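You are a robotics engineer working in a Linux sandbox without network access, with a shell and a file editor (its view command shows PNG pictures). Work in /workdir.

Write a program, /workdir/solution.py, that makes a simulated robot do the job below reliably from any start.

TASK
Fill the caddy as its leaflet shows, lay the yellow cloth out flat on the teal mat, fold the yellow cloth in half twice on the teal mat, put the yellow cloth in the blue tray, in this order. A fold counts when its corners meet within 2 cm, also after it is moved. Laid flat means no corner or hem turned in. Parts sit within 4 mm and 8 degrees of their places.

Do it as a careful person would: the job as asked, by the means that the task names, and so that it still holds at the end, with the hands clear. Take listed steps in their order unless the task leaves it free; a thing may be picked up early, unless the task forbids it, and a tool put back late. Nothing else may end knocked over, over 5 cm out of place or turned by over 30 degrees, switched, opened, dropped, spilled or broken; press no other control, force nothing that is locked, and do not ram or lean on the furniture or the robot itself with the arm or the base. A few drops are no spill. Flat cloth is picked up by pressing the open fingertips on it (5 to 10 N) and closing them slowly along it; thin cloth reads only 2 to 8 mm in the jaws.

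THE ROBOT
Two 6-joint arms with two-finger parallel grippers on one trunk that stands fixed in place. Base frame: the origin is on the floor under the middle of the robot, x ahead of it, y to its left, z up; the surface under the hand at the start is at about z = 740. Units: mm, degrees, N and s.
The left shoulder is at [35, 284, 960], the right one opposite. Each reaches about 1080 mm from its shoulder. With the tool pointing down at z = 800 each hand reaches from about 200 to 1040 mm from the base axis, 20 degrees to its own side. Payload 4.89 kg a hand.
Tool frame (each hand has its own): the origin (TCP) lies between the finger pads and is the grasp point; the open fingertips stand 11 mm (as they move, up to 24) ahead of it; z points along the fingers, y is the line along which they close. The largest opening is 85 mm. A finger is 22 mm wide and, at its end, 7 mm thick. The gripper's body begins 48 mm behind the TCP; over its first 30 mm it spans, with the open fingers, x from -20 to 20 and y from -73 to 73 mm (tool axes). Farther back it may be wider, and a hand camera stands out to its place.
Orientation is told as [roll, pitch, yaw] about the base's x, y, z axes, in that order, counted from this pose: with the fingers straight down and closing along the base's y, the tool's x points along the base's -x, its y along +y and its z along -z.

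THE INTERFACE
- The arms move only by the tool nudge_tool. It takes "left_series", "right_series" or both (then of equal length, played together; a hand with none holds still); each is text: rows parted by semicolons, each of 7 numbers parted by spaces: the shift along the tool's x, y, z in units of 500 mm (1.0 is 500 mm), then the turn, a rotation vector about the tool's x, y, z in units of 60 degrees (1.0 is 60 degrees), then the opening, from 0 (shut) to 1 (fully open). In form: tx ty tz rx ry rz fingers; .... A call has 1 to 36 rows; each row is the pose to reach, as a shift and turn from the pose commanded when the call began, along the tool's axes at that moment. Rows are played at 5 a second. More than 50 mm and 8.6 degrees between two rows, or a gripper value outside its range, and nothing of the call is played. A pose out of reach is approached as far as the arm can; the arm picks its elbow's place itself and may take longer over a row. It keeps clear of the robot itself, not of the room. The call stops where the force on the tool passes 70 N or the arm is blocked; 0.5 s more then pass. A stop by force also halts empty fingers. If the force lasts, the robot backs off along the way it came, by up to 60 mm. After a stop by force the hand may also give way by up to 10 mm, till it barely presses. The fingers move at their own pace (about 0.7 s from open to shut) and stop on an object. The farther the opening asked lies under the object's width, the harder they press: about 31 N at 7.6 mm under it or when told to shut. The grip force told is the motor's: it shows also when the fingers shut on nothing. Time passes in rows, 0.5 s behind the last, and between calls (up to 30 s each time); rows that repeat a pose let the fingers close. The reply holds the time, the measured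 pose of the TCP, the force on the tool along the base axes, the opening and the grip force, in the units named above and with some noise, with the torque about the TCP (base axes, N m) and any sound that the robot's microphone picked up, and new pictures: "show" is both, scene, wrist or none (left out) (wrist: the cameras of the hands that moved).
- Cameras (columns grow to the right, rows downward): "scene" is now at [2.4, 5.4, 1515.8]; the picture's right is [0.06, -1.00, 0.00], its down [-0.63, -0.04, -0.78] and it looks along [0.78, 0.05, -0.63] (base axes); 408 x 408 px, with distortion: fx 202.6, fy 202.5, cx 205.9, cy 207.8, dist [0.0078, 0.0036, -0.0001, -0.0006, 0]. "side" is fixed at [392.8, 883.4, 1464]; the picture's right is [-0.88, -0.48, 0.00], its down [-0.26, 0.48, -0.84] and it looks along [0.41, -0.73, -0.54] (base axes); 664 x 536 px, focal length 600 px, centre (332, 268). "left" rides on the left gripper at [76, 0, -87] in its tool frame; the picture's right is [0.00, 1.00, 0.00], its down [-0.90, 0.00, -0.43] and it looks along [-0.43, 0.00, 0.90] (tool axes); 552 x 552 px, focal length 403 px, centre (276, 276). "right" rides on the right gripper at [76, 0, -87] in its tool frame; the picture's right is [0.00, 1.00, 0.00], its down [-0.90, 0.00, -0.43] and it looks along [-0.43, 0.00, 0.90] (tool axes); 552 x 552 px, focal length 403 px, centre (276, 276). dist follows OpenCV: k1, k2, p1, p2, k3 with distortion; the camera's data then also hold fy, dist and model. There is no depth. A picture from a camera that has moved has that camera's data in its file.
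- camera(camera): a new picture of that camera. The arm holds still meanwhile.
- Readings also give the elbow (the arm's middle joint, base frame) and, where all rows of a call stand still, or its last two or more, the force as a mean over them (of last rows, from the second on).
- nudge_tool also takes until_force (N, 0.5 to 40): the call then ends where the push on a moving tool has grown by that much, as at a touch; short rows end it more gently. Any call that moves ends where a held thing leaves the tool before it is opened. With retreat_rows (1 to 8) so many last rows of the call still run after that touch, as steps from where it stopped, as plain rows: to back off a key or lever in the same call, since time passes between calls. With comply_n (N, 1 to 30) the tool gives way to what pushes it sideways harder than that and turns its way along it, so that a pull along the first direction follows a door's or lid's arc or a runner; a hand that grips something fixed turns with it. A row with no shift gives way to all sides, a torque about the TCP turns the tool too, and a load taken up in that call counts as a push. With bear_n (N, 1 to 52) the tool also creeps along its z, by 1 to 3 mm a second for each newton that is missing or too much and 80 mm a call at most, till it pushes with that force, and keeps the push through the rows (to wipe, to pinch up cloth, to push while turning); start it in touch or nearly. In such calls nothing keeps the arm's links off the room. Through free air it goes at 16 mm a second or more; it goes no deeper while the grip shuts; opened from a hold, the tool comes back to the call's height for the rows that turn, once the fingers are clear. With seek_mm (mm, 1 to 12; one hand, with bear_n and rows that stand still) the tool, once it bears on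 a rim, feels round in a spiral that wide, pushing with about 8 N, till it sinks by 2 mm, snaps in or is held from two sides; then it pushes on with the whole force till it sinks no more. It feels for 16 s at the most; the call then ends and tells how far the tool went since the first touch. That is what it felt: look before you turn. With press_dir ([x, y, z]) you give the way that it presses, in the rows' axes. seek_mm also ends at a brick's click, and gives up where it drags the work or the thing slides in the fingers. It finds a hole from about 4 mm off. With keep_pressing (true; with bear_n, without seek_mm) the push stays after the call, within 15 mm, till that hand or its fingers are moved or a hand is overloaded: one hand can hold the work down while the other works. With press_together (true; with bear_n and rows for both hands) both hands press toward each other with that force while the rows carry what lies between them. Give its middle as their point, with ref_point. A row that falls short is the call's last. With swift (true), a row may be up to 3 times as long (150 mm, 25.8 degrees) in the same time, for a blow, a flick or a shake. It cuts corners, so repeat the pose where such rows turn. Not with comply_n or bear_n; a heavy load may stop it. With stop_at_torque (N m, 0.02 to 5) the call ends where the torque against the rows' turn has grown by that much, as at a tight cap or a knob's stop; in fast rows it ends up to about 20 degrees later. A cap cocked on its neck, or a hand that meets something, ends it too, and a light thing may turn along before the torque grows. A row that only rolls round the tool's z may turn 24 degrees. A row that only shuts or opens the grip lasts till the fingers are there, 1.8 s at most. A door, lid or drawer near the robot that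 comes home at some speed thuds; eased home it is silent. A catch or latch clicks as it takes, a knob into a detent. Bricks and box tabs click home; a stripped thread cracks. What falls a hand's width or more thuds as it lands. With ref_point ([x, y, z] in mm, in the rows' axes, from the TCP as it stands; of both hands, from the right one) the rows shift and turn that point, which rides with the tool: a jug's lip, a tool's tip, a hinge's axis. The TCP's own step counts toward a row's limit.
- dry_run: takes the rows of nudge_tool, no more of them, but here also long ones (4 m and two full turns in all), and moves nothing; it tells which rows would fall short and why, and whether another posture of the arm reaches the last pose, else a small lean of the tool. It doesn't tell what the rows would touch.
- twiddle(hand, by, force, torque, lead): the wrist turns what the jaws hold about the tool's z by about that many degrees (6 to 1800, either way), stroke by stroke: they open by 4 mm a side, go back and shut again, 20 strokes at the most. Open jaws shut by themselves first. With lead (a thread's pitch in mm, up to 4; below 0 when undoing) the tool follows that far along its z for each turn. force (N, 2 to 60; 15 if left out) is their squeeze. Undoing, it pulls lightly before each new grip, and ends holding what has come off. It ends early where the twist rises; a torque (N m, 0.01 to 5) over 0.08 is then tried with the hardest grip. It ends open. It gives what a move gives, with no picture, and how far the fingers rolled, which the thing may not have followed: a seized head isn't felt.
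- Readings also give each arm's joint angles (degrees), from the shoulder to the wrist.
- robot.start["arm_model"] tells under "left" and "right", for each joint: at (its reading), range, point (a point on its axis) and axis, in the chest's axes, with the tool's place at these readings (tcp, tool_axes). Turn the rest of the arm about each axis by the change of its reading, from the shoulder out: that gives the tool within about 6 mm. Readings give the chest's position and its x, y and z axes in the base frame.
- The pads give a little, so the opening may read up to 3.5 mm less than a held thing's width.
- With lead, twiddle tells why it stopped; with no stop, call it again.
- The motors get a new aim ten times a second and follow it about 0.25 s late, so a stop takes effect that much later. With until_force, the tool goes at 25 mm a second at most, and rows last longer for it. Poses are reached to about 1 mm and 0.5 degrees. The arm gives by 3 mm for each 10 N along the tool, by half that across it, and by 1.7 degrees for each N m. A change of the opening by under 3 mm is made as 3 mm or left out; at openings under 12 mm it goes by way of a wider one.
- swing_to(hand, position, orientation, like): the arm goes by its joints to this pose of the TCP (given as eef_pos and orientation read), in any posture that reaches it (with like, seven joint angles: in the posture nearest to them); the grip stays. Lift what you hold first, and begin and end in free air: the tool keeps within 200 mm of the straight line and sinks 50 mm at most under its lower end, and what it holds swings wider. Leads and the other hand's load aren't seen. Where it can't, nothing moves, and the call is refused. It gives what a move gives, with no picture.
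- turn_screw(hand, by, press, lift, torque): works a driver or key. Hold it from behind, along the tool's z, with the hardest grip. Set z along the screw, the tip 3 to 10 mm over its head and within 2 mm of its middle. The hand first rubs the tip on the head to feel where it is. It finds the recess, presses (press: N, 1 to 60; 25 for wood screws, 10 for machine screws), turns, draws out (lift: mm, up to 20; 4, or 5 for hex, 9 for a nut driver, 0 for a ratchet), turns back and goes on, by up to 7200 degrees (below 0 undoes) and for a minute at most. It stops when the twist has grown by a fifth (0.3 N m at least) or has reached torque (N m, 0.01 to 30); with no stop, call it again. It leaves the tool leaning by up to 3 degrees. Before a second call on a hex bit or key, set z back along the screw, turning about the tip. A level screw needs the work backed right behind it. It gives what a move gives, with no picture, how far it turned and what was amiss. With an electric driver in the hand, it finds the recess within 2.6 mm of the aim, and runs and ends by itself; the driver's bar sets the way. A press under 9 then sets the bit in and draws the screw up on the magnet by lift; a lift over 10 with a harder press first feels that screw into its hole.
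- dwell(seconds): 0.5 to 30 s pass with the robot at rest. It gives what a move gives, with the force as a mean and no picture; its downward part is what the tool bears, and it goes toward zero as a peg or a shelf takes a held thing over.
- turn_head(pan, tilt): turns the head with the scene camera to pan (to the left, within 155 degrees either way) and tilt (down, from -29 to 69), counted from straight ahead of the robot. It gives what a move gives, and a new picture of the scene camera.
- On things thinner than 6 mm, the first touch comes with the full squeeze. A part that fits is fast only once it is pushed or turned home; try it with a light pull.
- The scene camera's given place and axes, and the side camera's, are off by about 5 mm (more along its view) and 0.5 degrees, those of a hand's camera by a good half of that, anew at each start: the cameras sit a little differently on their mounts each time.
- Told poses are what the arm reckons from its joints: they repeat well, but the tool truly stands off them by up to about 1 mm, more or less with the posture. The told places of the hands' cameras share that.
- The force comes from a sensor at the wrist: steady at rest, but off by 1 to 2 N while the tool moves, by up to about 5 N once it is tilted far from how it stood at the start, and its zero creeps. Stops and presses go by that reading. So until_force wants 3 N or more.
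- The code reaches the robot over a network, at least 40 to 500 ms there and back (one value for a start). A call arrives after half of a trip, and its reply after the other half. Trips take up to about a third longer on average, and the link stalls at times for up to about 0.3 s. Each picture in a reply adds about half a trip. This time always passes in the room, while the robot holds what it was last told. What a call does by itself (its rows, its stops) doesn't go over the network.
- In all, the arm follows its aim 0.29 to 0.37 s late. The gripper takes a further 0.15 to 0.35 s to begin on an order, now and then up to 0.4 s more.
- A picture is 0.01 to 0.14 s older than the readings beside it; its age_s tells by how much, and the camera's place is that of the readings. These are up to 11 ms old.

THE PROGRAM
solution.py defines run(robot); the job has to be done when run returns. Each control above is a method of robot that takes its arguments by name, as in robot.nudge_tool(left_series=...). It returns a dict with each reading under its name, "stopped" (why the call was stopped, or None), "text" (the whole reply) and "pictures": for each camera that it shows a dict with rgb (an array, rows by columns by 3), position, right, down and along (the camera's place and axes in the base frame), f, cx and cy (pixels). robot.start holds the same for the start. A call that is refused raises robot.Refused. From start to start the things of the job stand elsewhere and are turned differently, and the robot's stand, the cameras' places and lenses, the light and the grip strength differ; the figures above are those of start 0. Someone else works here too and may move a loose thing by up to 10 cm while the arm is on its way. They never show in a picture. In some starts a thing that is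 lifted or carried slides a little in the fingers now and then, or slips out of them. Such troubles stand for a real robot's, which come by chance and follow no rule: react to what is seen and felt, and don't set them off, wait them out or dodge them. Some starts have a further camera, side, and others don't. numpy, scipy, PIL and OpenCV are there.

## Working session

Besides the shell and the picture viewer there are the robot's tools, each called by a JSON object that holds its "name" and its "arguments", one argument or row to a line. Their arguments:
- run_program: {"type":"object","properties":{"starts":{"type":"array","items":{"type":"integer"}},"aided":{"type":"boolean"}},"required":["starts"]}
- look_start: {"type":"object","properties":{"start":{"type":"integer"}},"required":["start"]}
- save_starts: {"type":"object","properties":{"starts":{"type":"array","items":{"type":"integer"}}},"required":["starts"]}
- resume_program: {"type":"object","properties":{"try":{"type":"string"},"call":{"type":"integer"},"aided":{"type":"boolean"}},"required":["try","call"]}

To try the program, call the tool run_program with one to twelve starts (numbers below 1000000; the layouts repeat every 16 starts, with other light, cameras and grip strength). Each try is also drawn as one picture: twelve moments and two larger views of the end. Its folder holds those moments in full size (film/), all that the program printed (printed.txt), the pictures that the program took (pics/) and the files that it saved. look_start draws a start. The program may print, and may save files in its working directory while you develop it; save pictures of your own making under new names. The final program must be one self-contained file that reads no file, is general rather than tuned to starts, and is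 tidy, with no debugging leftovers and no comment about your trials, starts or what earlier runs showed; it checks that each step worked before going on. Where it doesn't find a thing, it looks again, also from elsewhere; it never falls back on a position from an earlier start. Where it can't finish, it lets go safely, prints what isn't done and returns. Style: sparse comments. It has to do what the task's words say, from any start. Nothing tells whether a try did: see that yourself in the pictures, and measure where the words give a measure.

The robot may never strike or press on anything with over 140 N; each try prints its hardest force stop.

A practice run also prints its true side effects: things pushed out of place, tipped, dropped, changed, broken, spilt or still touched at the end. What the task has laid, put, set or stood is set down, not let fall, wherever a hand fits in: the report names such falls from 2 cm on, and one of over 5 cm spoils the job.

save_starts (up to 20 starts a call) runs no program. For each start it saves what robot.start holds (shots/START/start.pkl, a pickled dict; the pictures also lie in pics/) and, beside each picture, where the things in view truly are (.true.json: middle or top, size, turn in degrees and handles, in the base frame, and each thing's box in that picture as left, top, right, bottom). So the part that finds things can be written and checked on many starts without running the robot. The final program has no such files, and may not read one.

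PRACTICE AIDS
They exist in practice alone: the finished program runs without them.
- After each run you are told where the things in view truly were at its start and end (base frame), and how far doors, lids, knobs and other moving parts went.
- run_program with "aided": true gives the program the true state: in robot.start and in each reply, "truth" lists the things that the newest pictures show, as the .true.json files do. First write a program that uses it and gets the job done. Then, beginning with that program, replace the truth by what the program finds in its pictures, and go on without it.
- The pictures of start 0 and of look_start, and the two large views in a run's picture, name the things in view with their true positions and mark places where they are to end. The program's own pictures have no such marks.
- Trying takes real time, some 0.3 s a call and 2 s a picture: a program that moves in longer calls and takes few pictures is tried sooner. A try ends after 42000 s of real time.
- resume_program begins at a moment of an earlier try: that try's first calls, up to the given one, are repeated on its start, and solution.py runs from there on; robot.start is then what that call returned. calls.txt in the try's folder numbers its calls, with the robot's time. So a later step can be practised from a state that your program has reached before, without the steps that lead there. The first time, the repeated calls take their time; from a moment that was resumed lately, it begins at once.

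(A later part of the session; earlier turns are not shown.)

```bash
cd /workdir && cat src/e_caddy.py src/i_run.py
```

```text
# ---------------------------------------------------------------- filling the caddy

class Part:
    """A part of the set: how it looks, how it is held and where it belongs in the caddy."""

    # width in the jaws, squeeze, height of the hold, how far ahead of the TCP the hold lies, height, radius
    SIZES = {"mould": (46.0, 5.0, 11.5, 17.0, 16.0, 25.0), "pot": (41.5, 5.0, 32.0, 7.0, 41.0, 21.0),
             "cup": (55.0, 7.0, 52.0, 7.0, 62.0, 28.0), "rod": (9.0, 7.0, 92.0, 10.0, 110.0, 5.0)}

    def __init__(self, kind, colour):
        self.kind, self.colour, self.name = kind, colour, f"{colour} {kind}"
        self.width, self.squeeze, self.hold, self.ahead, self.height, self.radius = self.SIZES[kind]
        self.opening, self.lift = self.width + 19, 58 if kind == "rod" else 26
        self.where, self.seated = None, False
        if kind == "mould":
            self.shape, self.seat, self.rim = MOULD, at(MOULD_SEAT, CADDY_FLOOR), 6.0
            self.columns = np.array([(x, 0, self.height, self.radius) for x in (-28, 0, 28)])
            self.foot = oblong(102, 47, 0, 24)
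        else:
            x, y, _, _, top = RINGS[kind]
            self.shape = None if kind == "rod" else {"pot": pot_shape, "cup": cup_shape}[kind](colour)
            self.seat, self.rim = np.array([SIDES[colour] * x, y, CADDY_FLOOR]), min(top - CADDY_FLOOR, 30)
            self.columns = np.array([(0, 0, self.height, self.radius)])
            self.foot = circle(self.radius, 0, 14)

    def grasp(self, where, yaw, lean):
        axes = axes_of(pose_of((0, 0, 0), yaw, lean))
        hold = self.hold + (11 * abs(np.sin(np.radians(lean))) if self.kind == "mould" else 0)
        return pose_of(where[:3] + hold * UP - self.ahead * axes[:, 2], yaw, lean)


class Hold:
    """How a part sits in a hand."""

    def __init__(self, rig, hand, part, where):
        self.rig, self.hand, self.part, self.lean = rig, hand, part, rig.pose(hand)[4]
        self.take(where)
        self.foot[1] = 0.0

    def take(self, where):
        pose = self.rig.pose(self.hand)
        self.foot = (where[:3] - pose[:3]) @ axes_of(pose)
        self.axes = axes_of(pose).T @ tilt_of(where) @ spin(where[3])

    def where(self):
        pose = self.rig.pose(self.hand)
        axes = axes_of(pose) @ self.axes
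        tilt = np.degrees(np.cross(UP, axes[:, 2]))
        return np.r_[pose[:3] + axes_of(pose) @ self.foot, heading(axes[:, 0]), tilt[:2]]

    def pose_for(self, goal, yaw):
        """The tool pose that stands the part upright at the goal."""
        axes = spin(goal[3] if self.part.kind == "mould" else yaw) @ self.axes.T
        return pose_with(goal[:3] - axes @ self.foot, axes)

    def load(self):
        """Points of the part in tool axes, with room for it to slide down."""
        return np.vstack([self.part.foot + z * UP for z in (-10, min(self.part.height, 30))]) @ self.axes.T + self.foot

    def lost(self):
        return self.rig.reply[self.hand + "_gripper_force"] < 0.8

    def measure(self, view, touched=False):
        """Finds where the part has slid to in the fingers. After a touch it has stood on the rim or in the seat."""
        part, expected, yaw = self.part, self.where(), self.rig.pose(self.hand)[3]
        shape = held_shape(part.kind, self.rig.gap(self.hand))
        ahead, aside = (np.r_[toward(yaw + a), 0, 0, 0, 0] for a in (0, 90))
        swing = np.roll(aside, 4) - np.radians(part.hold) * ahead
        sway = np.roll(ahead, 4) + np.radians(part.hold) * aside
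        twist = [YAW] * (part.kind == "mould")
        enough = 0.6 if twist else 0.85
        where = shape.fit([view], expected, [X, Y] + twist, (7, 4, 2))
        best = (shape.support(view, where)[0] * (norm(where[:2] - expected[:2]) < 2), where)
        free = [(0.1 if touched else 8) * Z, (5 if twist else 1) * ahead, 0.7 * aside, (2 if touched else 0.7) * swing, 2 * sway]
        starts = itertools.product((0, part.rim) if touched else (0, 6, 12, 18), (0, 4, -4, 9, -9), (0, 4, -4))
        for drop, a, b in sorted(starts, key=lambda s: min(s[0], 18) / 3 + abs(s[1]) + abs(s[2])):
            if best[0] < enough:
                where = shape.fit([view], expected - drop * Z + a * swing + b * sway, free + twist, (12, 7, 4, 2), firm=2.0)
                best = max(best, (shape.support(view, where)[0] - 0.01 * (abs(a) + abs(b)), where), key=lambda pair: pair[0])
        note("hold", round(best[0], 2), np.r_[own_axes(best[1], expected), (best[1] - expected)[2:]])
        if best[0] > enough - 0.15:
            self.take(best[1])


class Filler:
    """Puts the parts into the caddy in the leaflet's order."""

    LEANS = (0, 9, -9, 17, -17, 25, -25, 33, -33)

    def __init__(self, bench):
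        self.bench, self.rig = bench, bench.rig

    def run(self, views):
        bench = self.bench
        bench.park("right")
        for part in bench.parts:
            if part.kind != "rod":
                part.where = self.spot(part, views, bench.mat[:2], 300)
        self.find_block()
        for part in bench.parts:
            if part.where is None:
                self.find(part)
        for part in bench.parts:
            for _ in range(7):
                if not part.seated:
                    self.bring(part)
            if not part.seated:
                raise Trouble(f"the {part.name} is not in its place")

    def seat_of(self, part):
        caddy = self.bench.caddy
        where = placed(part.seat, caddy)
        return stand(where, where[2], caddy[3])

    # -- seeing the parts

    def spot(self, part, views, xy, span):
        """Where the pictures show this loose part, or None."""
        bench = self.bench

        def allowed(ground):
            free = (np.abs(own_axes(ground, bench.caddy)) > (120, 90)).any(-1)
            free |= np.linalg.norm(ground - part.where[:2], axis=-1) < 20 if part.where is not None else False
            return free & (np.abs(own_axes(ground, bench.mat)[..., 0]) < MAT_SIDE / 2 + 45)

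        least = {"mould": 0.7, "pot": 0.7, "cup": 0.72 if part.colour == "pink" else 0.55}[part.kind]
        for view in views:
            where = bench.spot(part.shape, [view], xy, span, least, 0.55, allowed, bench.ground(xy))
            if where is not None:
                where = part.shape.fit([view], stand(where, bench.ground(where), where[3]), reaches=(5, 3, 2))
                if part.kind == "mould":
                    where = max(where, where + 180 * YAW, key=lambda w: WELLS.support(view, w)[0])
                return where
        return None

    def spot_rods(self, view, xy, span):
        """Finds the block and which rod stands in which of its holes."""
        bench = self.bench
        block = bench.spot(BLOCK, [view], xy, span, 0.7)
        if block is None:
            return None
        bench.block = block
        holes = [stand(placed([x, 0, 0], block), bench.table + 5) for x in (-28, 28)]
        waiting = [part for part in bench.parts if part.kind == "rod" and not part.seated]
        for part in waiting:
            shares = [view.shows("pink" if part.colour == "pink" else "pale", placed(np.outer(range(33, 52, 2), UP), hole))
                      for hole in holes]
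            k = int(np.argmax([share for share, _ in shares]))
            part.where = holes[k] if shares[k][0] > 0.6 else None
        return block

    def find_block(self):
        bench = self.bench
        first = bench.on_mat(-150, 310)[:2] if bench.block is None else bench.block[:2]
        bench.search("rod block", lambda view, xy: self.spot_rods(view, xy, 200), first)

    def find(self, part):
        bench = self.bench
        if part.kind == "rod":
            self.find_block()
            if part.where is None:
                raise Trouble(f"the {part.name} is not in its block")
        else:
            first = bench.mat[:2] if part.where is None else part.where[:2]
            part.where = bench.search(part.name, lambda view, xy: self.spot(part, [view], xy, 220), first)

    def refresh(self, view, xy):
        """Takes note of loose parts that this picture shows somewhere else."""
        for part in self.bench.parts:
            if part.kind != "rod" and not part.seated and part.where is not None and norm(part.where[:2] - xy) < 220:
                where = self.spot(part, [view], part.where[:2], 115)
                if where is not None:
                    part.where = where

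    # -- planning

    def holds(self, hand, part, where, lean, rise, gap):
        """The yaws from which this hand can hold the part there, with a cost for each."""
        arm, found = self.rig.arms[hand], {}
        for yaw in (0, 180) if part.kind == "mould" else range(0, 360, 10):
            pose = part.grasp(where, where[3] + yaw, lean)
            if arm.reaches(pose, shifted(pose, rise * UP), backed(pose, 60)):
                room = self.bench.clearance([pose, backed(pose, 25)], gap, part).min()
                if room > 3:
                    spare, roll = arm.solve(pose)
                    found[yaw] = abs(roll) / 60 + max(0, 16 - room) / 3 + max(0, 25 - spare) / 10
                    if part.kind == "rod" and where is not part.where:
                        # From this side the rod's foot is seen against the bare plate.
                        found[yaw] += max(0, abs(wrap(yaw - 270)) - 30) / 15
        return found

    def plan(self, hand, part, goals):
        """How this hand can take the part to one of the goals: the goal, the lean and both yaws."""
        best = (np.inf, None)
        for lean in self.LEANS:
            picks = self.holds(hand, part, part.where, lean, part.lift + 14, part.opening) if abs(lean) / 8 < best[0] else {}
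            for goal in goals if picks else ():
                puts = self.holds(hand, part, goal, lean, part.rim + 24, part.width + 12)
                for a, b in itertools.product(picks, puts):
                    cost = picks[a] + puts[b] + abs(lean) / 8
                    if cost < best[0] and (a == b or part.kind != "mould"):
                        best = (cost, (goal, lean, part.where[3] + a, goal[3] + b))
        return best[1]

    def halfway(self, part):
        """Free spots on the mat, nearest to the left arm first, to hand a part over at."""
        bench = self.bench
        columns = bench.columns(part)
        spots = [bench.on_mat(x, y, MAT_HEIGHT) for x in range(-130, 131, 20) for y in range(-130, 131, 20)]
        room = [min(45, (np.linalg.norm(columns[:, :2] - s[:2], axis=1) - columns[:, 3]).min() - part.foot[:, 0].max())
                for s in spots]
        base = self.rig.arms["left"].base[:2]
        order = sorted(range(len(spots)), key=lambda k: max(norm(spots[k][:2] - base), 820) - 4 * room[k])
        return [stand(spots[k], spots[k][2], yaw) for k in order[:6] for yaw in ((0, 90) if part.kind == "mould" else (0,))]

    # -- handling

    def bring(self, part):
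        """One try at taking the part to its seat, or nearer to it."""
        bench = self.bench
        seat = self.seat_of(part)
        for hand, to_seat in (("left", True), ("right", True), ("right", False), ("left", False)):
            plan = self.plan(hand, part, [seat] if to_seat else self.halfway(part))
            if plan:
                break
        else:
            raise Trouble(f"the {part.name} is out of reach")
        goal, lean, pick_yaw, put_yaw = plan
        note("bring", part.name, hand, to_seat, lean, round(pick_yaw), round(put_yaw), part.where[:4].round(1))
        bench.park(other(hand))
        hold = self.pick(hand, part, pick_yaw, lean)
        if hold is not None:
            self.put(hold, goal, put_yaw, to_seat)

    def pick(self, hand, part, yaw, lean):
        """Takes the part up; returns the hold, or None if it has to be planned anew."""
        bench, rig = self.bench, self.rig
        was = part.where
        bench.travel(hand, backed(part.grasp(was, yaw, lean), 60), WIDE, settle=2)
        view = rig.view(hand)
        if part.kind == "rod":
            seen = self.spot_rods(view, bench.block[:2], 115) is not None and part.where is not None
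        else:
            self.refresh(view, was[:2])
            seen = part.where is not was
        if not seen:
            part.where = was
            self.find(part)
            return None
        if part.kind == "mould":
            yaw += wrap(part.where[3] - was[3])
        grasp = part.grasp(part.where, yaw, lean)
        note("seen", (part.where - was)[:4].round(1))
        if norm(part.where[:2] - was[:2]) > 12 or abs(wrap(yaw - rig.pose(hand)[3])) > 15 or \
                bench.clearance([grasp], part.opening, part)[0] < 1:
            return None
        rig.go(hand, backed(grasp, 45), gap=part.opening, settle=2)
        if rig.go(hand, grasp, step=5, settle=1, until_force=6):
            note("stopped", rig.reply["stopped"])
            rig.go(hand, backed(grasp, 60))
            return None
        rig.grip({hand: part.width - part.squeeze}, rows=3)
        here = rig.pose(hand)
        note("gripped", rig.gap(hand), rig.reply[hand + "_gripper_force"], rig.reply["stopped"])
        where = part.where if part.kind == "mould" else stand(part.where, part.where[2], yaw)
        hold = bench.holds[hand] = Hold(rig, hand, part, where)
        rig.go(hand, shifted(here, part.lift * UP), step=10)
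        note("lifted", rig.gap(hand), rig.reply[hand + "_gripper_force"], rig.reply["stopped"])
        return hold

    def let_go(self):
        """Sets a held part down on whatever is under it."""
        rig = self.rig
        while self.bench.holds:
            hand, hold = self.bench.holds.popitem()
            rig.go(hand, shifted(rig.pose(hand), (self.bench.table - hold.where()[2]) * UP), step=5, until_force=4)
            rig.grip({hand: hold.part.opening}, rows=1)
            rig.go(hand, backed(rig.pose(hand), 70), step=15)

    def carry(self, hold, goal):
        """Takes the hand to the goal; tells whether the part is still in it."""
        for _ in range(4):
            if hold.lost() or not self.bench.travel(hold.hand, goal, step=24, settle=2):
                break
            note("stopped", self.rig.reply["stopped"])
        return not hold.lost()

    def put(self, hold, goal, yaw, to_seat):
        """Carries the held part to the goal and sets it down there, or on the mat if it will not go in."""
        bench, rig, hand, part = self.bench, self.rig, hold.hand, hold.part
        touches = 0
        for attempt in range(10):
            if to_seat and attempt >= (9 if part.kind == "rod" else 5):
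                goal, yaw, to_seat = self.replan(hold)
            rim = part.rim if to_seat else 0.0
            aside = at(toward(yaw) * 12 * (part.kind == "rod"), rim + 24)
            if not self.carry(hold, shifted(hold.pose_for(goal, yaw), aside)):
                break
            view = rig.view(hand)
            note("carried", rig.gap(hand), rig.reply[hand + "_gripper_force"])
            hold.measure(view, touches > 0)
            if to_seat and not self.caddy_in(view, part, yaw):
                note("CADDY MOVED")
                bench.find_caddy(hand)
                self.move_caddy(bench.caddy)
                goal, yaw, to_seat = self.replan(hold, self.seat_of(part))
                continue
            goal = self.seat_of(part) if to_seat else goal
            down = hold.pose_for(goal, yaw)
            left = self.lower(hold, down, rim)
            if hold.lost() or not to_seat or left < (rim - 10 if touches and part.kind == "rod" else min(6, rim / 2 + 1)):
                break
            hold.take(hold.where() - (left - rim) * Z)
            touches += 1
        del bench.holds[hand]
        if hold.lost():
            note("LOST", hold.where())
            part.where = stand(hold.where(), bench.ground(hold.where()))
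            self.find(part)
            return
        rig.grip({hand: part.width + 12}, rows=1)
        rig.go(hand, backed(rig.pose(hand), 30), backed(rig.pose(hand), 65), step=15, settle=2)
        part.where = goal
        if to_seat:
            self.confirm(rig.view(hand), part)

    def replan(self, hold, seat=None):
        """Where the part can be set down as it is held, in its seat or else on the mat: the goal, the yaw, and which it is."""
        part = hold.part
        for goal in [seat] * (seat is not None) + (self.halfway(part) if part.kind != "rod" else []):
            yaws = self.holds(hold.hand, part, goal, hold.lean, part.rim + 24, part.width + 12)
            yaws = {goal[3] + yaw: cost for yaw, cost in yaws.items()
                    if abs(wrap(hold.pose_for(goal, goal[3] + yaw)[3] - goal[3] - yaw)) < 90}
            if yaws:
                return goal, min(yaws, key=yaws.get), goal is seat
        raise Trouble(f"there is no place to set the {part.name} down")

    def lower(self, hold, down, rim):
        """Lowers the part till it bears; returns how far it stopped short."""
        rig, hand = self.rig, hold.hand
        rod = hold.part.kind == "rod"
        rig.go(hand, shifted(down, (rim + 14) * UP), shifted(down, (rim + 6) * UP), step=10, settle=2)
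        rig.go(hand, shifted(down, -14 * UP), step=3, until_force=7 if rod else 3)
        note("down", (rig.pose(hand) - down)[:3].round(1), rig.force(hand))
        if rod and rig.pose(hand)[2] - down[2] > rim - 5 and not hold.lost():
            rig.grip({hand: rig.gaps[hand]}, bear_n=7, seek_mm=3, press_dir=list(-UP @ axes_of(down)))
            note("seek", (rig.pose(hand) - down)[:3].round(1), rig.reply["stopped"])
        return rig.pose(hand)[2] - down[2]

    def confirm(self, view, part):
        """Checks that the part sits in its seat; if not, finds where it is."""
        self.move_caddy(CADDY.fit([view], self.bench.caddy, reaches=(4, 2), firm=1.0))
        seat = self.seat_of(part)
        if part.kind == "rod":
            share = view.shows("pink" if part.colour == "pink" else "pale", placed(np.outer(range(45, 100, 3), UP), seat))[0]
            part.seated, where = share > 0.8, seat
            note("confirm", round(share, 2))
        else:
            where = part.shape.fit([view], seat, reaches=(12, 7, 4, 2))
            support = part.shape.support(view, where)[0]
            part.seated = support > 0.5 and norm(where[:2] - seat[:2]) < 3.2 and abs(where[3] - seat[3]) < 6
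            note("confirm", round(support, 2), (where - seat)[:4])
        part.where = seat if part.seated else where

    def caddy_in(self, view, part, yaw):
        """Measures the caddy anew; tells whether the picture shows the part's seat where it should be."""
        caddy = CADDY.fit([view], self.bench.caddy, reaches=(9, 5, 3, 2))
        seat = placed(part.seat, caddy)
        shape, where = (CADDY, caddy) if part.kind == "mould" else (ring_shape(part.kind), stand(seat, seat[2], yaw))
        note("caddy", (caddy - self.bench.caddy)[:4].round(2), np.round(shape.support(view, where), 2))
        if shape.support(view, where)[0] < 0.55:
            return False
        self.move_caddy(caddy)
        return True

    def move_caddy(self, caddy):
        self.bench.caddy = caddy
        for part in self.bench.parts:
            if part.seated:
                part.where = self.seat_of(part)


def run(robot):
    bench = Bench(robot)
    filler, cloth = Filler(bench), None
    try:
        filler.run(bench.survey())
        cloth = Cloth(bench)
        cloth.run()
    except Exception as trouble:
        missing = [f"the {part.name} is not in the caddy" for part in bench.parts if not part.seated]
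        print(f"Stopped: {trouble}. Not done:", "; ".join(missing + list(Cloth.STEPS[cloth.done if cloth else 0:])))
        filler.let_go()
        if cloth:
            cloth.set_down()
    if bench.mat is not None:
        for hand in HANDS:
            bench.park(hand)
```

```bash
cd /workdir && cat src/f_outline.py src/g_fingers.py
```

```text
# ---------------------------------------------------------------- seeing the cloth

CLOTH_SIDE = 295.0


class Corner:
    """A corner of an anticlockwise outline, with the straight edges that leave it forward and backward."""

    def __init__(self, points, k):
        self.edges, self.runs, middles = [], [], []
        for way in (1, -1):
            line = points[(k + way * np.arange(5, 150)) % len(points)]
            middle = line[:35].mean(0)
            edge = np.linalg.svd(line[:35] - middle)[2][0]
            edge *= np.sign(edge @ (line[34] - line[0]))
            astray = np.abs((line - middle) @ left_of(edge)) > 3 + 0.1 * np.arange(len(line))
            self.edges.append(edge), middles.append(middle), self.runs.append(5 + np.argmax(np.r_[astray, True]))
        self.angle = (heading(self.edges[1]) - heading(self.edges[0])) % 360
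        self.out = heading(-self.edges[0] - self.edges[1])
        along = np.linalg.lstsq(np.c_[self.edges[0], -self.edges[1]], middles[1] - middles[0], rcond=None)[0]
        meeting = middles[0] + along[0] * self.edges[0]
        self.blunt = float(np.linalg.norm(points - meeting, axis=1).min())
        self.tip = meeting if self.blunt < 6 else points[k]
        # How much it looks like one of the cloth's own corners, lying flat.
        self.merit = (ramp(abs(self.angle - 86), 48, 10) * ramp(self.blunt, 14, 3)
                      * (0.3 + 0.7 * ramp(min(self.runs), 20, 70)))


class Outline:
    """The cloth's outline at the height of the table, in the mat's axes, from one or more pictures."""

    def __init__(self, bench, views, about, thickness=1.0):
        origin = np.rint(about) - 330
        ground = origin + np.stack(np.meshgrid(np.arange(660.0), np.arange(660.0)), -1)
        places = placed(np.dstack([ground, np.full(ground.shape[:2], MAT_HEIGHT + thickness)]), bench.mat)
        on_mat = np.abs(ground).max(-1) < MAT_SIDE / 2 - 6
        cloth, seen = np.ones_like(on_mat), np.zeros_like(on_mat)
        for view in views:
            pixels = view.project(places)
            yellow, teal, black = (view.sample(view.colour(name), pixels) for name in ("yellow", "teal", "black"))
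            open_mat, hidden = (cv2.dilate(m, np.ones((7, 7))) > 0.5 for m in (np.maximum(yellow, teal), black))
            known = (view.sample(view.clear, pixels) > 0.9) & np.where(on_mat, open_mat, ~hidden | (yellow > 0.5))
            cloth &= (yellow > 0.5) | ~known
            seen |= known
        mask = cv2.morphologyEx((cloth & seen).astype(np.uint8), cv2.MORPH_OPEN, np.ones((2, 2)))
        contours = cv2.findContours(mask, cv2.RETR_EXTERNAL, cv2.CHAIN_APPROX_NONE)[0]
        self.share = max(map(cv2.contourArea, contours), default=0.0) / CLOTH_SIDE ** 2
        self.corners, self.found = [], self.share > 0.03
        if not self.found:
            return
        contour = max(contours, key=cv2.contourArea)
        contour = contour[::int(np.sign(cv2.contourArea(contour, True))), 0].astype(float)
        contour = ndimage.gaussian_filter1d(contour, 1.5, axis=0, mode="wrap")
        lengths = np.r_[0, np.cumsum(np.linalg.norm(np.diff(contour, axis=0), axis=1))]
        cells = np.column_stack([np.interp(np.arange(lengths[-1]), lengths, c) for c in contour.T])
        self.points = cells + origin - 0.5
        inside = cv2.drawContours(0 * mask, [cells.astype(np.int32)], 0, 1, -1)
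        self.origin, self.depths = origin, cv2.distanceTransform(inside, cv2.DIST_L2, 5)
        self.middle = origin + np.argwhere(inside)[:, ::-1].mean(0)
        self.cut = ndimage.minimum_filter(seen, 7)[tuple(cells[:, ::-1].astype(int).T)] == 0
        self.whole = self.cut.sum() < 8
        ahead, back = (np.roll(self.points, k, 0) - self.points for k in (-16, 16))
        angles = np.degrees(np.arctan2(back[:, 1], back[:, 0]) - np.arctan2(ahead[:, 1], ahead[:, 0])) % 360
        peaks = (angles == ndimage.minimum_filter1d(angles, 31, mode="wrap")) & (angles < 140)
        peaks &= ~ndimage.maximum_filter1d(self.cut, 45, mode="wrap")
        self.corners = [Corner(self.points, k) for k in np.flatnonzero(peaks)]

    def depth(self, xy):
        """How far these places lie inside the outline."""
        return ndimage.map_coordinates(self.depths, (xy - self.origin).T[::-1], order=0).T

    def corner_near(self, xy, within):
        near = [corner for corner in self.corners if norm(corner.tip - xy) < within]
        return max(near, key=lambda corner: corner.merit - 0.01 * norm(corner.tip - xy), default=None)

    def box(self):
        """The tightest rectangle's corners: near left, near right, far right, far left."""
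        box = cv2.boxPoints(cv2.minAreaRect(self.points.astype(np.float32))).astype(float)
        return np.array(sorted(box, key=lambda p: (heading(p - box.mean(0)) - 90) % 360))

    def tip_near(self, xy):
        corner = self.corner_near(xy, 30)
        return corner.tip if corner else self.points[np.argmin(np.linalg.norm(self.points - xy, axis=1))]

    def quad(self):
        """The four corners in the order of box."""
        return np.array([self.tip_near(xy) for xy in self.box()])

    def nearest_at(self, y):
        """How near to the robot the cloth comes at this y, over a finger's width."""
        strips = [self.points[np.abs(self.points[:, 1] - y - aside) < 1.5, 0] for aside in (-8, 0, 8)]
        return float(np.mean([x.min() if len(x) else np.inf for x in strips]))

    def open_hem(self):
        """Whether the side toward the robot looks like a whole hem with both its corners."""
        left, right = (self.corner_near(xy, 60) for xy in self.box()[:2])
        return bool(self.share > 0.68 and left and right and min(left.merit, right.merit) > 0.2
                    and 235 < norm(left.tip - right.tip) < 310 and abs(heading(left.tip - right.tip) - 90) < 35)

    def flat(self, lenience=0):
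        corners = [self.corner_near(xy, 30) for xy in self.box()]
        return (self.share > 0.94 - 0.01 * lenience and sides_of(self.quad()).min() > CLOTH_SIDE - 11 - 3 * lenience
                and sides_of(self.box()).min() > CLOTH_SIDE - 6 - lenience
                and all(c and c.blunt < 5 + lenience and abs(c.angle - 90) < 22 + 3 * lenience for c in corners))


def sides_of(quad):
    return np.linalg.norm(quad - np.roll(quad, -1, 0), axis=1)


# ---------------------------------------------------------------- handling cloth

OUTER = {"left": 1.0, "right": -1.0}


class Grip:
    """Where a hand's fingertips are, in the mat's axes. They close along out, and a bank points them away from it."""

    def __init__(self, place, z, side, out=180.0, lean=0.0, bank=0.0):
        self.place, self.z, self.side, self.out = np.array(place[:2], float), z, side, out
        self.lean, self.bank = lean, bank

    def but(self, **changes):
        changed = copy.copy(self)
        vars(changed).update(changes)
        return changed


def middle_of(grips):
    return np.mean([grip.place for grip in grips.values()], 0)


def moved(grips, shift, angle=0.0):
    """The same grips, turned about their middle and shifted together."""
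    middle = middle_of(grips)
    return {hand: grip.but(place=middle + shift + spin(angle)[:2, :2] @ (grip.place - middle), out=grip.out + angle)
            for hand, grip in grips.items()}


def abreast(middle, span, z, lean=0.0):
    return {hand: Grip(middle + np.array([0.0, side * span / 2]), z, side, lean=lean) for hand, side in OUTER.items()}


class Fingers:
    """The ways in which the hands take, slide, carry and let go of cloth."""

    GIVE = 0.3

    def __init__(self, bench):
        self.bench, self.rig = bench, bench.rig

    def pose(self, grip, gap=0.0, above=0.0):
        out = self.bench.mat[3] + grip.out
        yaw = out + 90 * grip.side
        axes = turn(at(toward(out + 90), 0), grip.bank) @ axes_of(pose_of((0, 0, 0), yaw, grip.lean))
        tips = self.bench.on_mat(*grip.place, grip.z + above + 11 * abs(axes[2, 0]))
        pose = pose_with(tips - tip_ahead(gap) * axes[:, 2], axes)
        pose[3] = yaw + wrap(pose[3] - yaw)
        return pose

    def tips(self, hand):
        """Where the shut fingertips are, in the mat's axes."""
        tips = backed(self.rig.pose(hand), -tip_ahead(0))[:3]
        return at(own_axes(tips, self.bench.mat), tips[2] - self.bench.table)

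    def in_reach(self, hand, pose):
        """The pose, tipped outward about the shut fingertips as far as the arm needs."""
        arm, tips = self.rig.arms[hand], backed(pose, -tip_ahead(0))[:3]
        for tilt in range(0, 63, 3):
            axes = turn(at(toward(arm.bearing(tips) - 90), 0), tilt) @ axes_of(pose)
            tipped = backed(pose_with(tips, axes), tip_ahead(0))
            if arm.solve(tipped)[0] >= 12 or axes[2, 2] > -0.55:
                break
        return tipped

    @staticmethod
    def check(stopped):
        if stopped:
            raise Setback(stopped)

    def holds(self, hand):
        return self.rig.gaps[hand] == 0 and self.rig.gap(hand) > 0.6

    def rise(self, *hands, by=70.0):
        self.rig.move({h: [self.in_reach(h, shifted(self.rig.pose(h), z * UP)) for z in (15, by)] for h in hands},
                      step=22, settle=0)

    # -- a pinch from above

    def orient(self, hand, grip, gap):
        """Gives the grip its best side for the camera and its best lean; returns what they cost."""
        arm, best = self.rig.arms[hand], (np.inf, grip.side, 0.0)
        for lean in (0, 8, -8, 16, -16, 24, -24, 31, -31, 37, -37):
            for side in (1, -1) if abs(lean) / 7 < best[0] else ():
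                poses = [self.pose(grip.but(side=side, lean=lean), *how) for how in ((gap, 0), (0, 25))]
                if arm.reaches(*poses, spare=9):
                    room = self.bench.clearance(poses[:1], gap)[0]
                    cost = abs(lean) / 7 + abs(arm.solve(poses[0])[1]) / 120 + max(0, 24 - room) / 3
                    if room > 6 and cost < best[0]:
                        best = (cost, side, lean)
        cost, grip.side, grip.lean = best
        return cost

    def hover(self, hand, grip, back):
        pose = self.rig.arms[hand].within(backed(self.pose(grip, WIDE), back), 12)
        self.check(self.bench.travel(hand, pose, WIDE, settle=2))
        return self.rig.view(hand)

    def pinch(self, hand, grip, gap, force=8.0):
        """Presses the open fingertips on the cloth and shuts them along it."""
        rig = self.rig
        self.check(rig.go(hand, self.in_reach(hand, self.pose(grip, gap, 60)), self.pose(grip, gap, 22), gap=gap, step=18, settle=3))
        zero = rig.force(hand)[2]
        rig.go(hand, self.pose(grip, gap, -8), step=5, until_force=3)
        for _ in range(4):
            push = rig.force(hand)[2] - zero
            note("press", round(push, 1), self.tips(hand))
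            if abs(push - force) < 0.25 * force:
                break
            rig.go(hand, shifted(rig.pose(hand), -(self.GIVE * (force - push) + 1.3 * (push < 2)) * UP), settle=2)
        here, gaps = rig.pose(hand), np.linspace(gap, 0, int(gap / 4.4) + 2)
        rig.play({hand: [(backed(here, tip_ahead(a) - tip_ahead(gap)), b) for a, b in zip(gaps, gaps[1:])]
                  + [(backed(here, tip_ahead(0) - tip_ahead(gap)), 0.0)] * 3})
        self.rise(hand, by=30)
        note("@@pinched", grip.place, grip.out, grip.lean, rig.gap(hand))
        return self.holds(hand)

    # -- at the table's edge

    def slide(self, presses, gap, shift, angle=0.0):
        """Presses the fingertips lightly on the cloth, and moves it with them."""
        rig = self.rig
        self.check(rig.move({h: [self.in_reach(h, self.pose(p, gap, 70)), self.pose(p, gap, 25)] for h, p in presses.items()},
                            gaps=dict.fromkeys(presses, gap), step=30, settle=1))
        zero = {h: rig.force(h) for h in presses}
        rig.move({h: [self.pose(p, gap, 5)] for h, p in presses.items()}, step=8, settle=0)
        bearing = {"bear_n": 6.5}
        if len(presses) == 1:
            bearing["press_dir"] = [float(v) for v in -UP @ axes_of(rig.pose(*presses))]
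        for _ in range(4):
            rig.move({h: [rig.pose(h)] for h in presses}, settle=5, **bearing)
            if min((rig.force(h) - zero[h])[2] for h in presses) > 2.5:
                break
        sunk = {h: (rig.pose(h) - self.pose(p, gap))[2] - self.bench.ground(self.bench.on_mat(*p.place)) for h, p in presses.items()}
        note("pressed", [(p.z, rig.force(h) - zero[h]) for h, p in presses.items()])
        reach = norm(shift) + np.radians(abs(angle)) * max(norm(p.place - middle_of(presses)) for p in presses.values())
        ways = [moved(presses, share * shift, share * angle) for share in np.linspace(0, 1, 2 + int(max(reach, abs(angle) * 1.3) / 9))[1:]]
        stopped = rig.play({h: [(self.pose(way[h], gap, sunk[h] + self.bench.ground(self.bench.on_mat(*way[h].place))), gap)
                                for way in ways + ways[-1:]] for h in presses}, **bearing)
        note("@@slid", shift, angle, stopped, [(self.tips(h), rig.force(h) - zero[h]) for h in presses])
        self.rise(*presses)

    def clamp(self, grips, gap=66.0, bank=62.0):
        """Takes cloth that droops over the table's edge by its faces: the lower finger comes up under it."""
        rig = self.rig

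        def poses(*stations):
            return {hand: [self.pose(grip.but(place=grip.place + (g / 2 * toward(bank)[0] - out, 0), bank=bank), g,
                                     g / 2 * toward(bank)[1] + above) for out, above, g in stations]
                    for hand, grip in grips.items()}

        self.check(rig.move(poses((45, 40, gap), (45, -42, gap)), gaps=dict.fromkeys(grips, gap)))
        self.check(rig.move(poses((0, -42, gap)), step=8, until_force=8))
        note("@@under", [g.place for g in grips.values()], eyes=grips)
        self.check(rig.move(poses((0, -17, gap), (8, 0, gap)), step=7, settle=0))
        note("@@scooped", eyes=grips)
        gaps = np.r_[np.linspace(gap, 0, 4)[1:], 0]
        rig.play({hand: list(zip(way, gaps)) for hand, way in poses(*[(8, 0, g) for g in gaps]).items()})
        note("@@clamped", [rig.gap(h) for h in grips], eyes=grips)

    def lift(self, grips):
        self.sweep(grips, (8, 10, 62), (-8, 45, 55), settle=0)

    # -- in the air

    def sweep(self, grips, *stations, step=20, settle=2):
        """Carries the cloth through stations: how far toward out from the grips, how high, and how banked."""
        self.check(self.rig.move({
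            hand: [self.in_reach(hand, self.pose(grip.but(place=grip.place + along * toward(grip.out), bank=bank), 0, above))
                   for along, above, bank in stations] for hand, grip in grips.items()}, step=step, settle=settle))
        note("@@swept" if settle else "swept", stations[-1], [(self.rig.gap(h), self.tips(h).round()) for h in grips])
        if not all(map(self.holds, grips)):
            raise Setback("the cloth has slipped from the fingers")

    def stretch(self, most):
        """Parts the hands till the cloth between them is taut; returns how far apart they may stay."""
        rig = self.rig
        span = norm(self.tips("left") - self.tips("right"))
        apart = at(toward(self.bench.mat[3] + 90), 0) * max(most - span, 0) / 2
        stopped = rig.move({h: [shifted(rig.pose(h), side * apart)] for h, side in OUTER.items()}, step=3, until_force=3)
        note("stretch", span, norm(self.tips("left") - self.tips("right")), stopped, rig.force("left"), rig.force("right"))
        return norm(self.tips("left") - self.tips("right")) - (10 if stopped else 4)

    def drop(self, *hands):
        self.rig.grip(dict.fromkeys(hands, 50.0), rows=1)
        self.rise(*hands)

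    def slip_out(self, grips, rising=0.1):
        """Lifts the upper finger off the cloth and draws the lower one out from under it."""
        rig, rows = self.rig, {}
        for hand, grip in grips.items():
            gap, here = rig.gap(hand) + 16, rig.pose(hand)
            closing = axes_of(here)[:, 1]
            here = shifted(here, 8 * closing * np.sign(closing[2]))
            out = at(toward(self.bench.mat[3] + grip.out), rising)
            rows[hand] = [(shifted(here, far * out), gap) for far in (0, 0, 0, 0, 5, 10, 16, 23, 30, 38)]
        rig.play(rows)
        self.rise(*grips)
```

```bash
cd /workdir && cat src/h_cloth.py
```

```text
# ---------------------------------------------------------------- spreading, folding and putting away the cloth

class Cloth:
    """The work on the cloth. It is taken by its faces where it has been made to stand over the table's edge."""

    TOP, OVERHANG, STANDOFF = MAT_HEIGHT + 1, 23.0, 3.0
    # How deep a hem lies in the jaws, and how far from its corners it is held for folding and for spreading.
    DEPTH, INSET, CLEAR = 9.0, 20.0, 42.0
    STEPS = ("the cloth is not laid flat", "it is not folded once", "it is not folded twice", "it is not in the tray")

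    def __init__(self, bench):
        self.bench, self.rig, self.fingers = bench, bench.rig, Fingers(bench)
        self.edge = bench.edge
        self.lane = -np.clip(0.15 * bench.mat[1], -15, 30)
        self.xy = np.array([140.0, -320.0])
        self.misses = self.done = 0

    def run(self):
        for _ in range(3):
            self.done = 0
            outline = self.spread()
            try:
                for step in (self.fold_once, self.fold_again, self.put_away):
                    self.done += 1
                    outline = step(outline)
                return
            except Setback as setback:
                note("@@SETBACK", setback)
                self.set_down()
        raise Trouble("the cloth went wrong three times")

    # -- looking

    def outline(self, views, thickness=1.0):
        outline = Outline(self.bench, views, self.xy, thickness)
        if not outline.found:
            raise Setback("the cloth is not where it was")
        return outline

    def find(self, thickness=1.0):
        """The cloth's whole outline, wherever it lies, as the right hand sees it from two sides or more."""
        bench, arm, views = self.bench, self.rig.arms["right"], []

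        def sighted(view, xy):
            outline = Outline(bench, [view], own_axes(xy, bench.mat), thickness)
            return outline.middle if outline.found else None

        bench.park("left")
        for yaw in (0, 90, -50, 140, 30):
            xy = bench.on_mat(*self.xy)[:2]
            views.append(bench.look("right", xy, 410, roll=yaw - arm.bearing(xy)))
            outline = Outline(bench, views, self.xy, thickness)
            if not outline.found:
                self.xy, views = bench.search("yellow cloth", sighted, xy), []
                bench.park("left")
            elif outline.whole and len(views) > 1:
                break
            else:
                self.xy = outline.middle if outline.whole else (outline.middle + outline.points[outline.cut].mean(0)) / 2
        outline = self.outline(views, thickness)
        self.xy = outline.middle
        note("@find", len(views), round(outline.share, 2), show=outline)
        return outline

    def watch(self, hands, x, y, span, bank):
        """What these hands see from well above the table, their cameras looking in from both sides."""
        fingers, ways = self.fingers, {}
        for hand in hands:
            side = OUTER[hand]
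            own = y + side * span / 2
            if len(hands) == 1:
                own = side * max(side * own, side * fingers.tips(other(hand))[1] + 180)
            ways[hand] = [fingers.in_reach(hand, fingers.pose(Grip((x, own), 0.0, side, bank=bank), WIDE, 250))]
        if len(hands) > 1 and fingers.tips("left")[1] - fingers.tips("right")[1] < 150:
            ways = {h: [shifted(self.rig.pose(h), (0, 70 * OUTER[h], 40))] + way for h, way in ways.items()}
        stopped = self.rig.move(ways, gaps=dict.fromkeys(hands, WIDE), step=44, settle=3)
        fingers.check(stopped != SHORT and stopped)
        return {hand: self.rig.view(hand) for hand in hands}

    def watch_edge(self, hands, y, span):
        self.xy = np.array([self.edge + 120, y])
        return self.watch(hands, self.edge - 75, y, span, 25)

    def see(self, xy, thickness=1.0):
        """The outline of the cloth that has been laid down here."""
        self.xy = np.array(xy)
        outline = self.outline(self.watch(HANDS, xy[0] - 45, xy[1], 220, 10).values(), thickness)
        note("@see", round(outline.share, 2), outline.whole, sides_of(outline.box())[:2], sides_of(outline.quad()).round(),
             [(round(c.angle), round(c.blunt), round(c.merit, 1)) for c in outline.corners], show=outline)
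        self.xy = outline.middle
        return outline

    # -- taking

    def take_heap(self, outline):
        """Pinches the cloth near a tip that sticks out, and a little off the cloth's diagonal."""
        fingers = self.fingers
        gap = min(40.0 + 10 * self.misses, 70)
        tip = max(outline.points, key=lambda p: norm(p - outline.middle) - 0.5 * norm(p))
        near = outline.points[np.abs(np.linalg.norm(outline.points - tip, axis=1) - 50) < 3]
        inward = unit(near.mean(0) - tip)
        target = tip + (gap / 2 + 21) * inward - 14 * left_of(inward) * np.sign(left_of(inward)[0])
        spots = outline.origin + 4 * np.argwhere(outline.depths[::4, ::4] > 9)[:, ::-1]
        base = own_axes(self.rig.arms["right"].base, self.bench.mat)
        best = (np.inf, None)
        for xy in sorted(spots, key=lambda p: norm(p - target)):
            if norm(xy - target) / 4 > best[0]:
                break
            for out in heading(xy - base) + np.array([90, 70, 110, 50, 130]):
                if outline.depth(np.array([xy + a * (gap / 2 + 3) * toward(out) for a in (-1, 1)])).min() > 5:
                    grip = Grip(xy, self.TOP, 1, out)
                    best = min(best, (fingers.orient("right", grip, gap) + norm(xy - target) / 4, grip), key=lambda b: b[0])
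        grip = best[1]
        if grip is None:
            raise Trouble("the cloth is out of reach")
        seen = self.outline([fingers.hover("right", grip, 170)])
        note("@hover", tip, target, grip.place, seen.depth(grip.place[None]), norm(seen.middle - outline.middle), show=seen)
        if np.linalg.norm(seen.points - tip, axis=1).min() > 18 or seen.depth(grip.place[None])[0] < 4:
            raise Setback("the cloth is not where it was")
        if not fingers.pinch("right", grip, gap):
            self.misses += 1
            raise Setback("the fingers shut on nothing")
        away = unit(base - grip.place)
        fingers.sweep({"right": grip.but(out=heading(away), lean=0.0, side=np.sign(toward(grip.out + 90 * grip.side) @ left_of(away)))},
                      (30, 200, 0), (70, 410, 0), step=28, settle=0)

    def take_tip(self, hand, outline):
        """Takes the cloth by the tip that trails toward the robot. The other hand holds on, if there is room for it."""
        fingers, holder, slid = self.fingers, other(hand), False
        for _ in range(8):
            tip = outline.points[np.argmin(outline.points[:, 0])]
            missing = tip[0] - (self.edge - self.OVERHANG - 4)
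            if slid and missing < 11:
                y = outline.points[np.abs(outline.points[:, 0] - tip[0] - 6) < 6, 1]
                grips = {hand: Grip((self.edge - self.STANDOFF, y[np.abs(y - tip[1]) < 25].mean()), 2.0, OUTER[hand])}
                fingers.clamp(grips)
                fingers.lift(grips)
                return
            row = np.c_[np.full(121, max(tip[0] + 46, self.edge + 16)), tip[1] + np.arange(-60, 61)]
            press = row[np.argmax(np.minimum(outline.depth(row), 18) - np.abs(row[:, 1] - tip[1]) / 10)]
            held, step, slid = fingers.tips(holder), missing if missing > 16 or slid else -50.0, False
            if fingers.holds(holder):
                step = step / np.ceil(abs(step) / 80)
                grips = {holder: Grip(held, self.TOP, OUTER[holder], lean=10.0)}
                if norm(held[:2] - (step, 0) - press) < 165:
                    fingers.sweep(grips, (-20, self.lowest(moved(grips, (20, 0))), 0))
                    fingers.drop(holder)
                    self.bench.park(holder)
                    step = 0
                else:
                    fingers.sweep(grips, (step, held[2] - self.TOP, -15), settle=0)
                    step = max(step, 0)
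            if step:
                fingers.slide({hand: Grip(press, self.TOP, -1, 90, lean=22.0)}, 12.0, np.array([-step, 0]))
                slid = step > 0
            outline = self.outline(self.watch_edge([hand], tip[1], 200).values())
            note("@tip", outline.points[:, 0].min() - self.edge, show=outline)
        raise Setback("the cloth does not slide")

    def slide_hem(self, left, right):
        """Slides the hem between these corners over the table's edge."""
        middle, span, out = (left + right) / 2, norm(left - right), heading(left - right) + 90
        goal = np.array([self.edge - self.OVERHANG, np.clip(middle[1], self.lane - 25, self.lane + 25)])
        behind = max(self.OVERHANG + 18, self.edge + 18 - min(left[0], right[0]))
        if span > 200:
            presses = {h: Grip(goal + (behind, side * (span / 2 - 42)), self.TOP, -1, 90) for h, side in OUTER.items()}
        else:
            presses = {"right": Grip(goal + (behind, 0), self.TOP, -1, 90)}
        self.slide_to(presses, goal, middle, out, 40.0 if span > 200 else 76.0)
        return goal[1]

    def slide_to(self, presses, goal, middle, out, gap):
        """Slides a hem from middle, facing out, to the goal, facing the robot. The presses are given at their end."""
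        angle, end = wrap(180 - out), middle_of(presses)
        start = middle + spin(-angle)[:2, :2] @ (end - goal)
        self.fingers.slide(moved(presses, start - end, -angle), gap, end - start, angle)

    def take_hem(self, y, inset, thickness, hands=HANDS):
        """Takes the hem that lies about the table's edge, this far in from its corners; returns the grips."""
        fingers = self.fingers
        for attempt in range(5):
            views = self.watch_edge(hands, y, 220 * (len(hands) - 1))
            box = self.outline(views.values(), thickness).box()
            own = {hand: self.outline([views.get(hand, views["right"])], thickness) for hand in HANDS}
            corners = {hand: own[hand].tip_near(xy) for hand, xy in zip(HANDS, box)}
            lean = np.clip((250 + 2 * inset - norm(box[0] - box[1])) / 6, 0, 24) * (len(hands) - 1)
            grips = {hand: Grip((self.edge - self.STANDOFF, corners[hand][1] - OUTER[hand] * inset), 2.0, OUTER[hand], lean=lean)
                     for hand in hands}
            over = np.array([self.edge - own[hand].nearest_at(grip.place[1]) for hand, grip in grips.items()])
            note("@hem", over, [c.round() for c in corners.values()], show=own["left"], also=own["right"])
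            if np.abs(over - self.OVERHANG).max() < 10:
                fingers.clamp(grips)
                # A crease that stands on end keeps the jaws from gripping the layers around it.
                if max(map(self.rig.gap, hands)) < 6:
                    fingers.lift(grips)
                    return grips
                fingers.slip_out(grips)
                inset += 14 * (attempt + 1) * (-1) ** attempt
                continue
            ends = list(corners.values())
            if len(hands) > 1 and np.isfinite(over).all():
                ends = [np.array([self.edge - o, corner[1]]) for o, corner in zip(over, ends)]
            y = self.slide_hem(*ends)
        raise Setback("the hem cannot be taken")

    def set_down(self):
        """Lays on the mat whatever the hands may still hold, and frees them."""
        rig, fingers = self.rig, self.fingers
        for hand in HANDS:
            x, _, z = fingers.tips(hand)
            if rig.gaps[hand] == 0 and z < 85 and x > self.edge - 20:
                fingers.drop(hand)
        holding = [hand for hand in HANDS if rig.gaps[hand] == 0]
        for hand in HANDS:
            if hand not in holding:
                self.bench.park(hand)
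        if holding:
            self.xy = np.array([60.0, self.lane])
            grips = abreast(self.xy, 170 * (len(holding) - 1), self.TOP)
            rig.move({h: [fingers.in_reach(h, fingers.pose(grips[h], 0, z)) for z in (fingers.tips(h)[2], 15)] for h in holding}, step=20)
            fingers.drop(*holding)

    # -- spreading

    def lowest(self, grips):
        """How low the hands may go here."""
        return next((z for z in range(15, 150, 15)
                     if self.bench.clearance([self.fingers.pose(g, 50, z) for g in grips.values()], 50).min() > 15), 150)

    def trail(self, hands):
        """Hangs the cloth from these hands before the table, and draws it up over the edge; returns its y."""
        fingers, front = self.fingers, np.array([self.edge - 55, self.lane - 15])
        if len(hands) == 1:
            hand, side = hands[0], OUTER[hands[0]]
            fingers.sweep({hand: Grip(front, self.TOP, side)}, (0, 410, 0), step=28)
            fingers.sweep({hand: Grip(front, self.TOP, side)}, (0, 220, 0), (-100, 120, 0), step=28, settle=0)
            fingers.sweep({hand: Grip(front + (370, side * 125), self.TOP, side, lean=10.0)}, (0, 90, -10))
            return front[1] + side * 35
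        span = np.clip(norm(fingers.tips("left") - fingers.tips("right")) - 25, 170, 300)
        fingers.sweep(abreast(front, span, self.TOP, 25), (-120, 170, 15), (0, 320, 0), step=26)
        span = fingers.stretch(410)
        fingers.sweep(abreast(front, span, self.TOP, 25), (0, 305, 0), (-10, 190, 0), step=24, settle=0)
        grips = abreast(front + (370 if span < 305 else 300, 0), span, self.TOP, 10)
        height = self.lowest(grips)
        fingers.sweep(grips, (130, max(80, height), -5), (0, height, -5), step=18)
        return front[1]

    def open_out(self, outline):
        """The lowest tip of a hanging cloth is a corner; hung by that and one more spot, it is a neighbouring corner."""
        fingers, hands = self.fingers, ["right"]
        self.take_heap(outline)
        for _ in range(8):
            y = self.trail(hands)
            if len(hands) > 1:
                fingers.drop(hands.pop(0))
            free = other(hands[0])
            outline = self.outline(self.watch_edge([free], y, 60).values())
            note("@trailed", round(outline.share, 2), outline.points[:, 0].min() - self.edge, outline.open_hem(), show=outline)
            if outline.open_hem():
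                self.set_down()
                return y
            self.take_tip(free, outline)
            hands = [hand for hand in hands if fingers.holds(hand)] + [free]
        raise Setback("the cloth does not open out")

    def lay_flat(self, y):
        """Hangs the cloth by its near hem, with its side hems free to fall open, and lays it toward the robot."""
        fingers = self.fingers
        grips = self.take_hem(y, self.CLEAR, 1.0)
        middle, hang = np.array([-MAT_SIDE / 2 + 38, self.lane]), CLOTH_SIDE - self.DEPTH
        span = grips["left"].place[1] - grips["right"].place[1]
        fingers.sweep(abreast(middle, span, self.TOP, 8), (20, 190, 30), (-100, hang + 40, 15), step=26)
        grips = abreast(middle, fingers.stretch(span + 6), self.TOP, 8)
        fingers.sweep(grips, (-130, hang + 40, 15), (-298, hang + 35, 25), (-300, hang + 7, 25), step=24, settle=4)
        fingers.sweep(grips, (-245, hang - 30, 25), (-120, 122, 35), (-25, 22, 50), (0, 8, 52), step=18)
        fingers.slip_out(grips)
        return self.see(middle + (CLOTH_SIDE / 2 - self.DEPTH, 0))

    def turn_over(self, y):
        """Brings the far hem to the front, so that the near one gets its turn to hang free."""
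        self.take_hem(y, self.CLEAR, 1.0)
        y = self.trail(HANDS)
        self.fingers.drop(*HANDS)
        return y

    def spread(self):
        """Returns the outline of the flat cloth."""
        outline, lays = None, 0
        for _ in range(12):
            try:
                outline = outline or self.find()
                if np.abs(outline.points).max() < MAT_SIDE / 2 + 4 and outline.flat(lenience=max(0, lays - 1)):
                    return outline
                y = self.slide_hem(*outline.quad()[:2]) if outline.open_hem() else self.open_out(outline)
                if lays and outline.open_hem():
                    y = self.turn_over(y)
                outline, lays = self.lay_flat(y), lays + 1
            except Setback as setback:
                note("@@SETBACK", setback)
                self.set_down()
                outline = None
        raise Trouble("the cloth will not lie flat")

    # -- folding

    def fold(self, y, width, thickness, near, allowance=(0.0, 0.0)):
        """Hangs the cloth by its near hem, draws half of it up over the table's edge and brings the hem back over that."""
        fingers = self.fingers
        grips = self.take_hem(y, self.INSET, thickness)
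        offsets = {hand: np.array([-self.DEPTH, side * self.INSET]) for hand, side in OUTER.items()}
        hang, rest = CLOTH_SIDE - self.DEPTH, CLOTH_SIDE / 2 - self.DEPTH
        grips = moved({h: g.but(z=MAT_HEIGHT + thickness) for h, g in grips.items()}, (near + self.DEPTH, self.lane) - middle_of(grips))
        front = near + self.DEPTH - self.edge + 50
        fingers.sweep(grips, (front - 40, 190, 30), (front, hang + 25, 8), step=24, settle=3)
        fingers.sweep(grips, (front, hang - 35, 0), (-60, hang - 35, -5), (-rest - 28, rest + 8, -5), (-rest + 25, rest - 4, -8),
                      step=16, settle=3)
        lower = {}
        for hand, grip in grips.items():
            outline = self.outline([self.rig.view(hand)], thickness)
            corner = outline.corner_near(grip.place + offsets[hand], 55)
            note("@lower", hand, corner and (corner.tip - grip.place - offsets[hand], corner.tip, corner.merit), show=outline)
            if corner is None:
                raise Setback("the lower hem does not lie flat")
            lower[hand] = corner.tip
        angle = heading(lower["left"] - lower["right"]) - heading(sum(OUTER[h] * (g.place + offsets[h]) for h, g in grips.items()))
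        ends = np.mean([lower[h] - spin(angle)[:2, :2] @ offsets[h] for h in HANDS], 0) + allowance
        grips = moved(grips, ends - middle_of(grips), angle)
        fingers.sweep(grips, (-rest + 30, rest - 8, 5), (-65, 90, 25), (-30, 48, 42), step=14)
        fingers.sweep(grips, (0, 9 + thickness, 50), step=10)
        note("@@placed", eyes=grips)
        fingers.slip_out(grips)
        return self.folded(ends + (rest / 2, 0), 3 * thickness, width, CLOTH_SIDE / 2)

    def folded(self, xy, thickness, width, length):
        """The outline, if it is an oblong of about this size."""
        outline = self.see(xy, thickness)
        if np.abs(sides_of(outline.box())[:2] - (width, length)).max() > 35:
            raise Setback("the fold is not even")
        return outline

    def fold_once(self, flat):
        note("@FLAT")
        return self.fold(self.slide_hem(*flat.quad()[:2]), CLOTH_SIDE, 1.0, -168.0)

    def fold_again(self, strip):
        """Turns the doubled cloth so that one end stands over the edge, and folds it from there."""
        note("@FOLD1")
        box, goal = strip.box(), np.array([self.edge - self.OVERHANG, self.lane])
        near, ends = ("right", box[1:3]) if self.bench.mat[1] > 0 else ("left", box[[3, 0]])
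        presses = {hand: Grip(goal + (behind, 0), self.TOP, -1, 90, lean) for hand, behind, lean in ((near, 50, 8), (other(near), 262, 0))}
        self.slide_to(presses, goal, ends.mean(0), heading(ends[0] - ends[1]) + 90, 64.0)
        # Two layers reach farther as they settle, and their free corners draw in.
        return self.fold(goal[1], CLOTH_SIDE / 2, 3.0, -176.0, (5.5, -2.5 * OUTER[near]))

    def put_away(self, stack):
        bench, fingers = self.bench, self.fingers
        note("@FOLD2")
        bench.park("left")
        fingers.slide({"right": Grip(stack.box().mean(0), self.TOP, -1, 0)}, 76.0, np.zeros(2), 180)
        grips = self.take_hem(stack.middle[1], CLOTH_SIDE / 4, 6.0, ["right"])
        hang = CLOTH_SIDE / 2 - self.DEPTH
        fingers.sweep(grips, (-60, 110, 35), (-90, hang + 60, 10), settle=0)
        for _ in range(4):
            out, tray = 180 + wrap(bench.tray[3] - bench.mat[3], 90), own_axes(bench.tray, bench.mat)
            grips = {"right": Grip(tray + 58 * toward(out), TRAY_FLOOR, -1, out)}
            fingers.sweep(grips, (-150, hang + 70, 10), step=26, settle=3)
            if self.tray_stands():
                break
        # The tray's far rim combs the free corners straight.
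        fingers.sweep(grips, (-215, hang + 60, 10), (-215, hang - 8, 10), step=16)
        fingers.sweep(grips, (-130, hang - 12, 15), (-55, hang - 60, 25), (0, 12, 40), step=14)
        fingers.slip_out(grips, 0.9)
        self.xy = tray
        outline = self.find(9)
        note("@TRAY", sides_of(outline.box())[:2])
        if np.abs(own_axes(placed(np.c_[outline.points, 0 * outline.points[:, 0]], bench.mat), bench.tray)).max() > TRAY_SIDE / 2 + 4:
            raise Setback("the cloth is not in the tray")
        if sides_of(outline.box()).max() > CLOTH_SIDE / 2 + 9.5:
            raise Setback("the layers have shifted")

    def tray_stands(self):
        """Looks past the hanging cloth at the tray, notes where it is, and tells whether it has stayed."""
        bench, view = self.bench, self.rig.view("right")
        view.clear *= cv2.dilate(view.colour("yellow"), np.ones((13, 13))) < 0.3
        was = bench.tray
        fits = [TRAY.fit([view], where, reaches=(14, 7, 4, 2))
                for where, _ in TRAY.candidates([view], was[:3], 130)]
        best = max(fits, key=lambda where: np.prod(TRAY.support(view, where)))
        note("@tray", best - was, TRAY.support(view, best))
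        if TRAY.support(view, best)[0] > 0.6:
            bench.tray = best
        return norm(bench.tray[:2] - was[:2]) < 8
```

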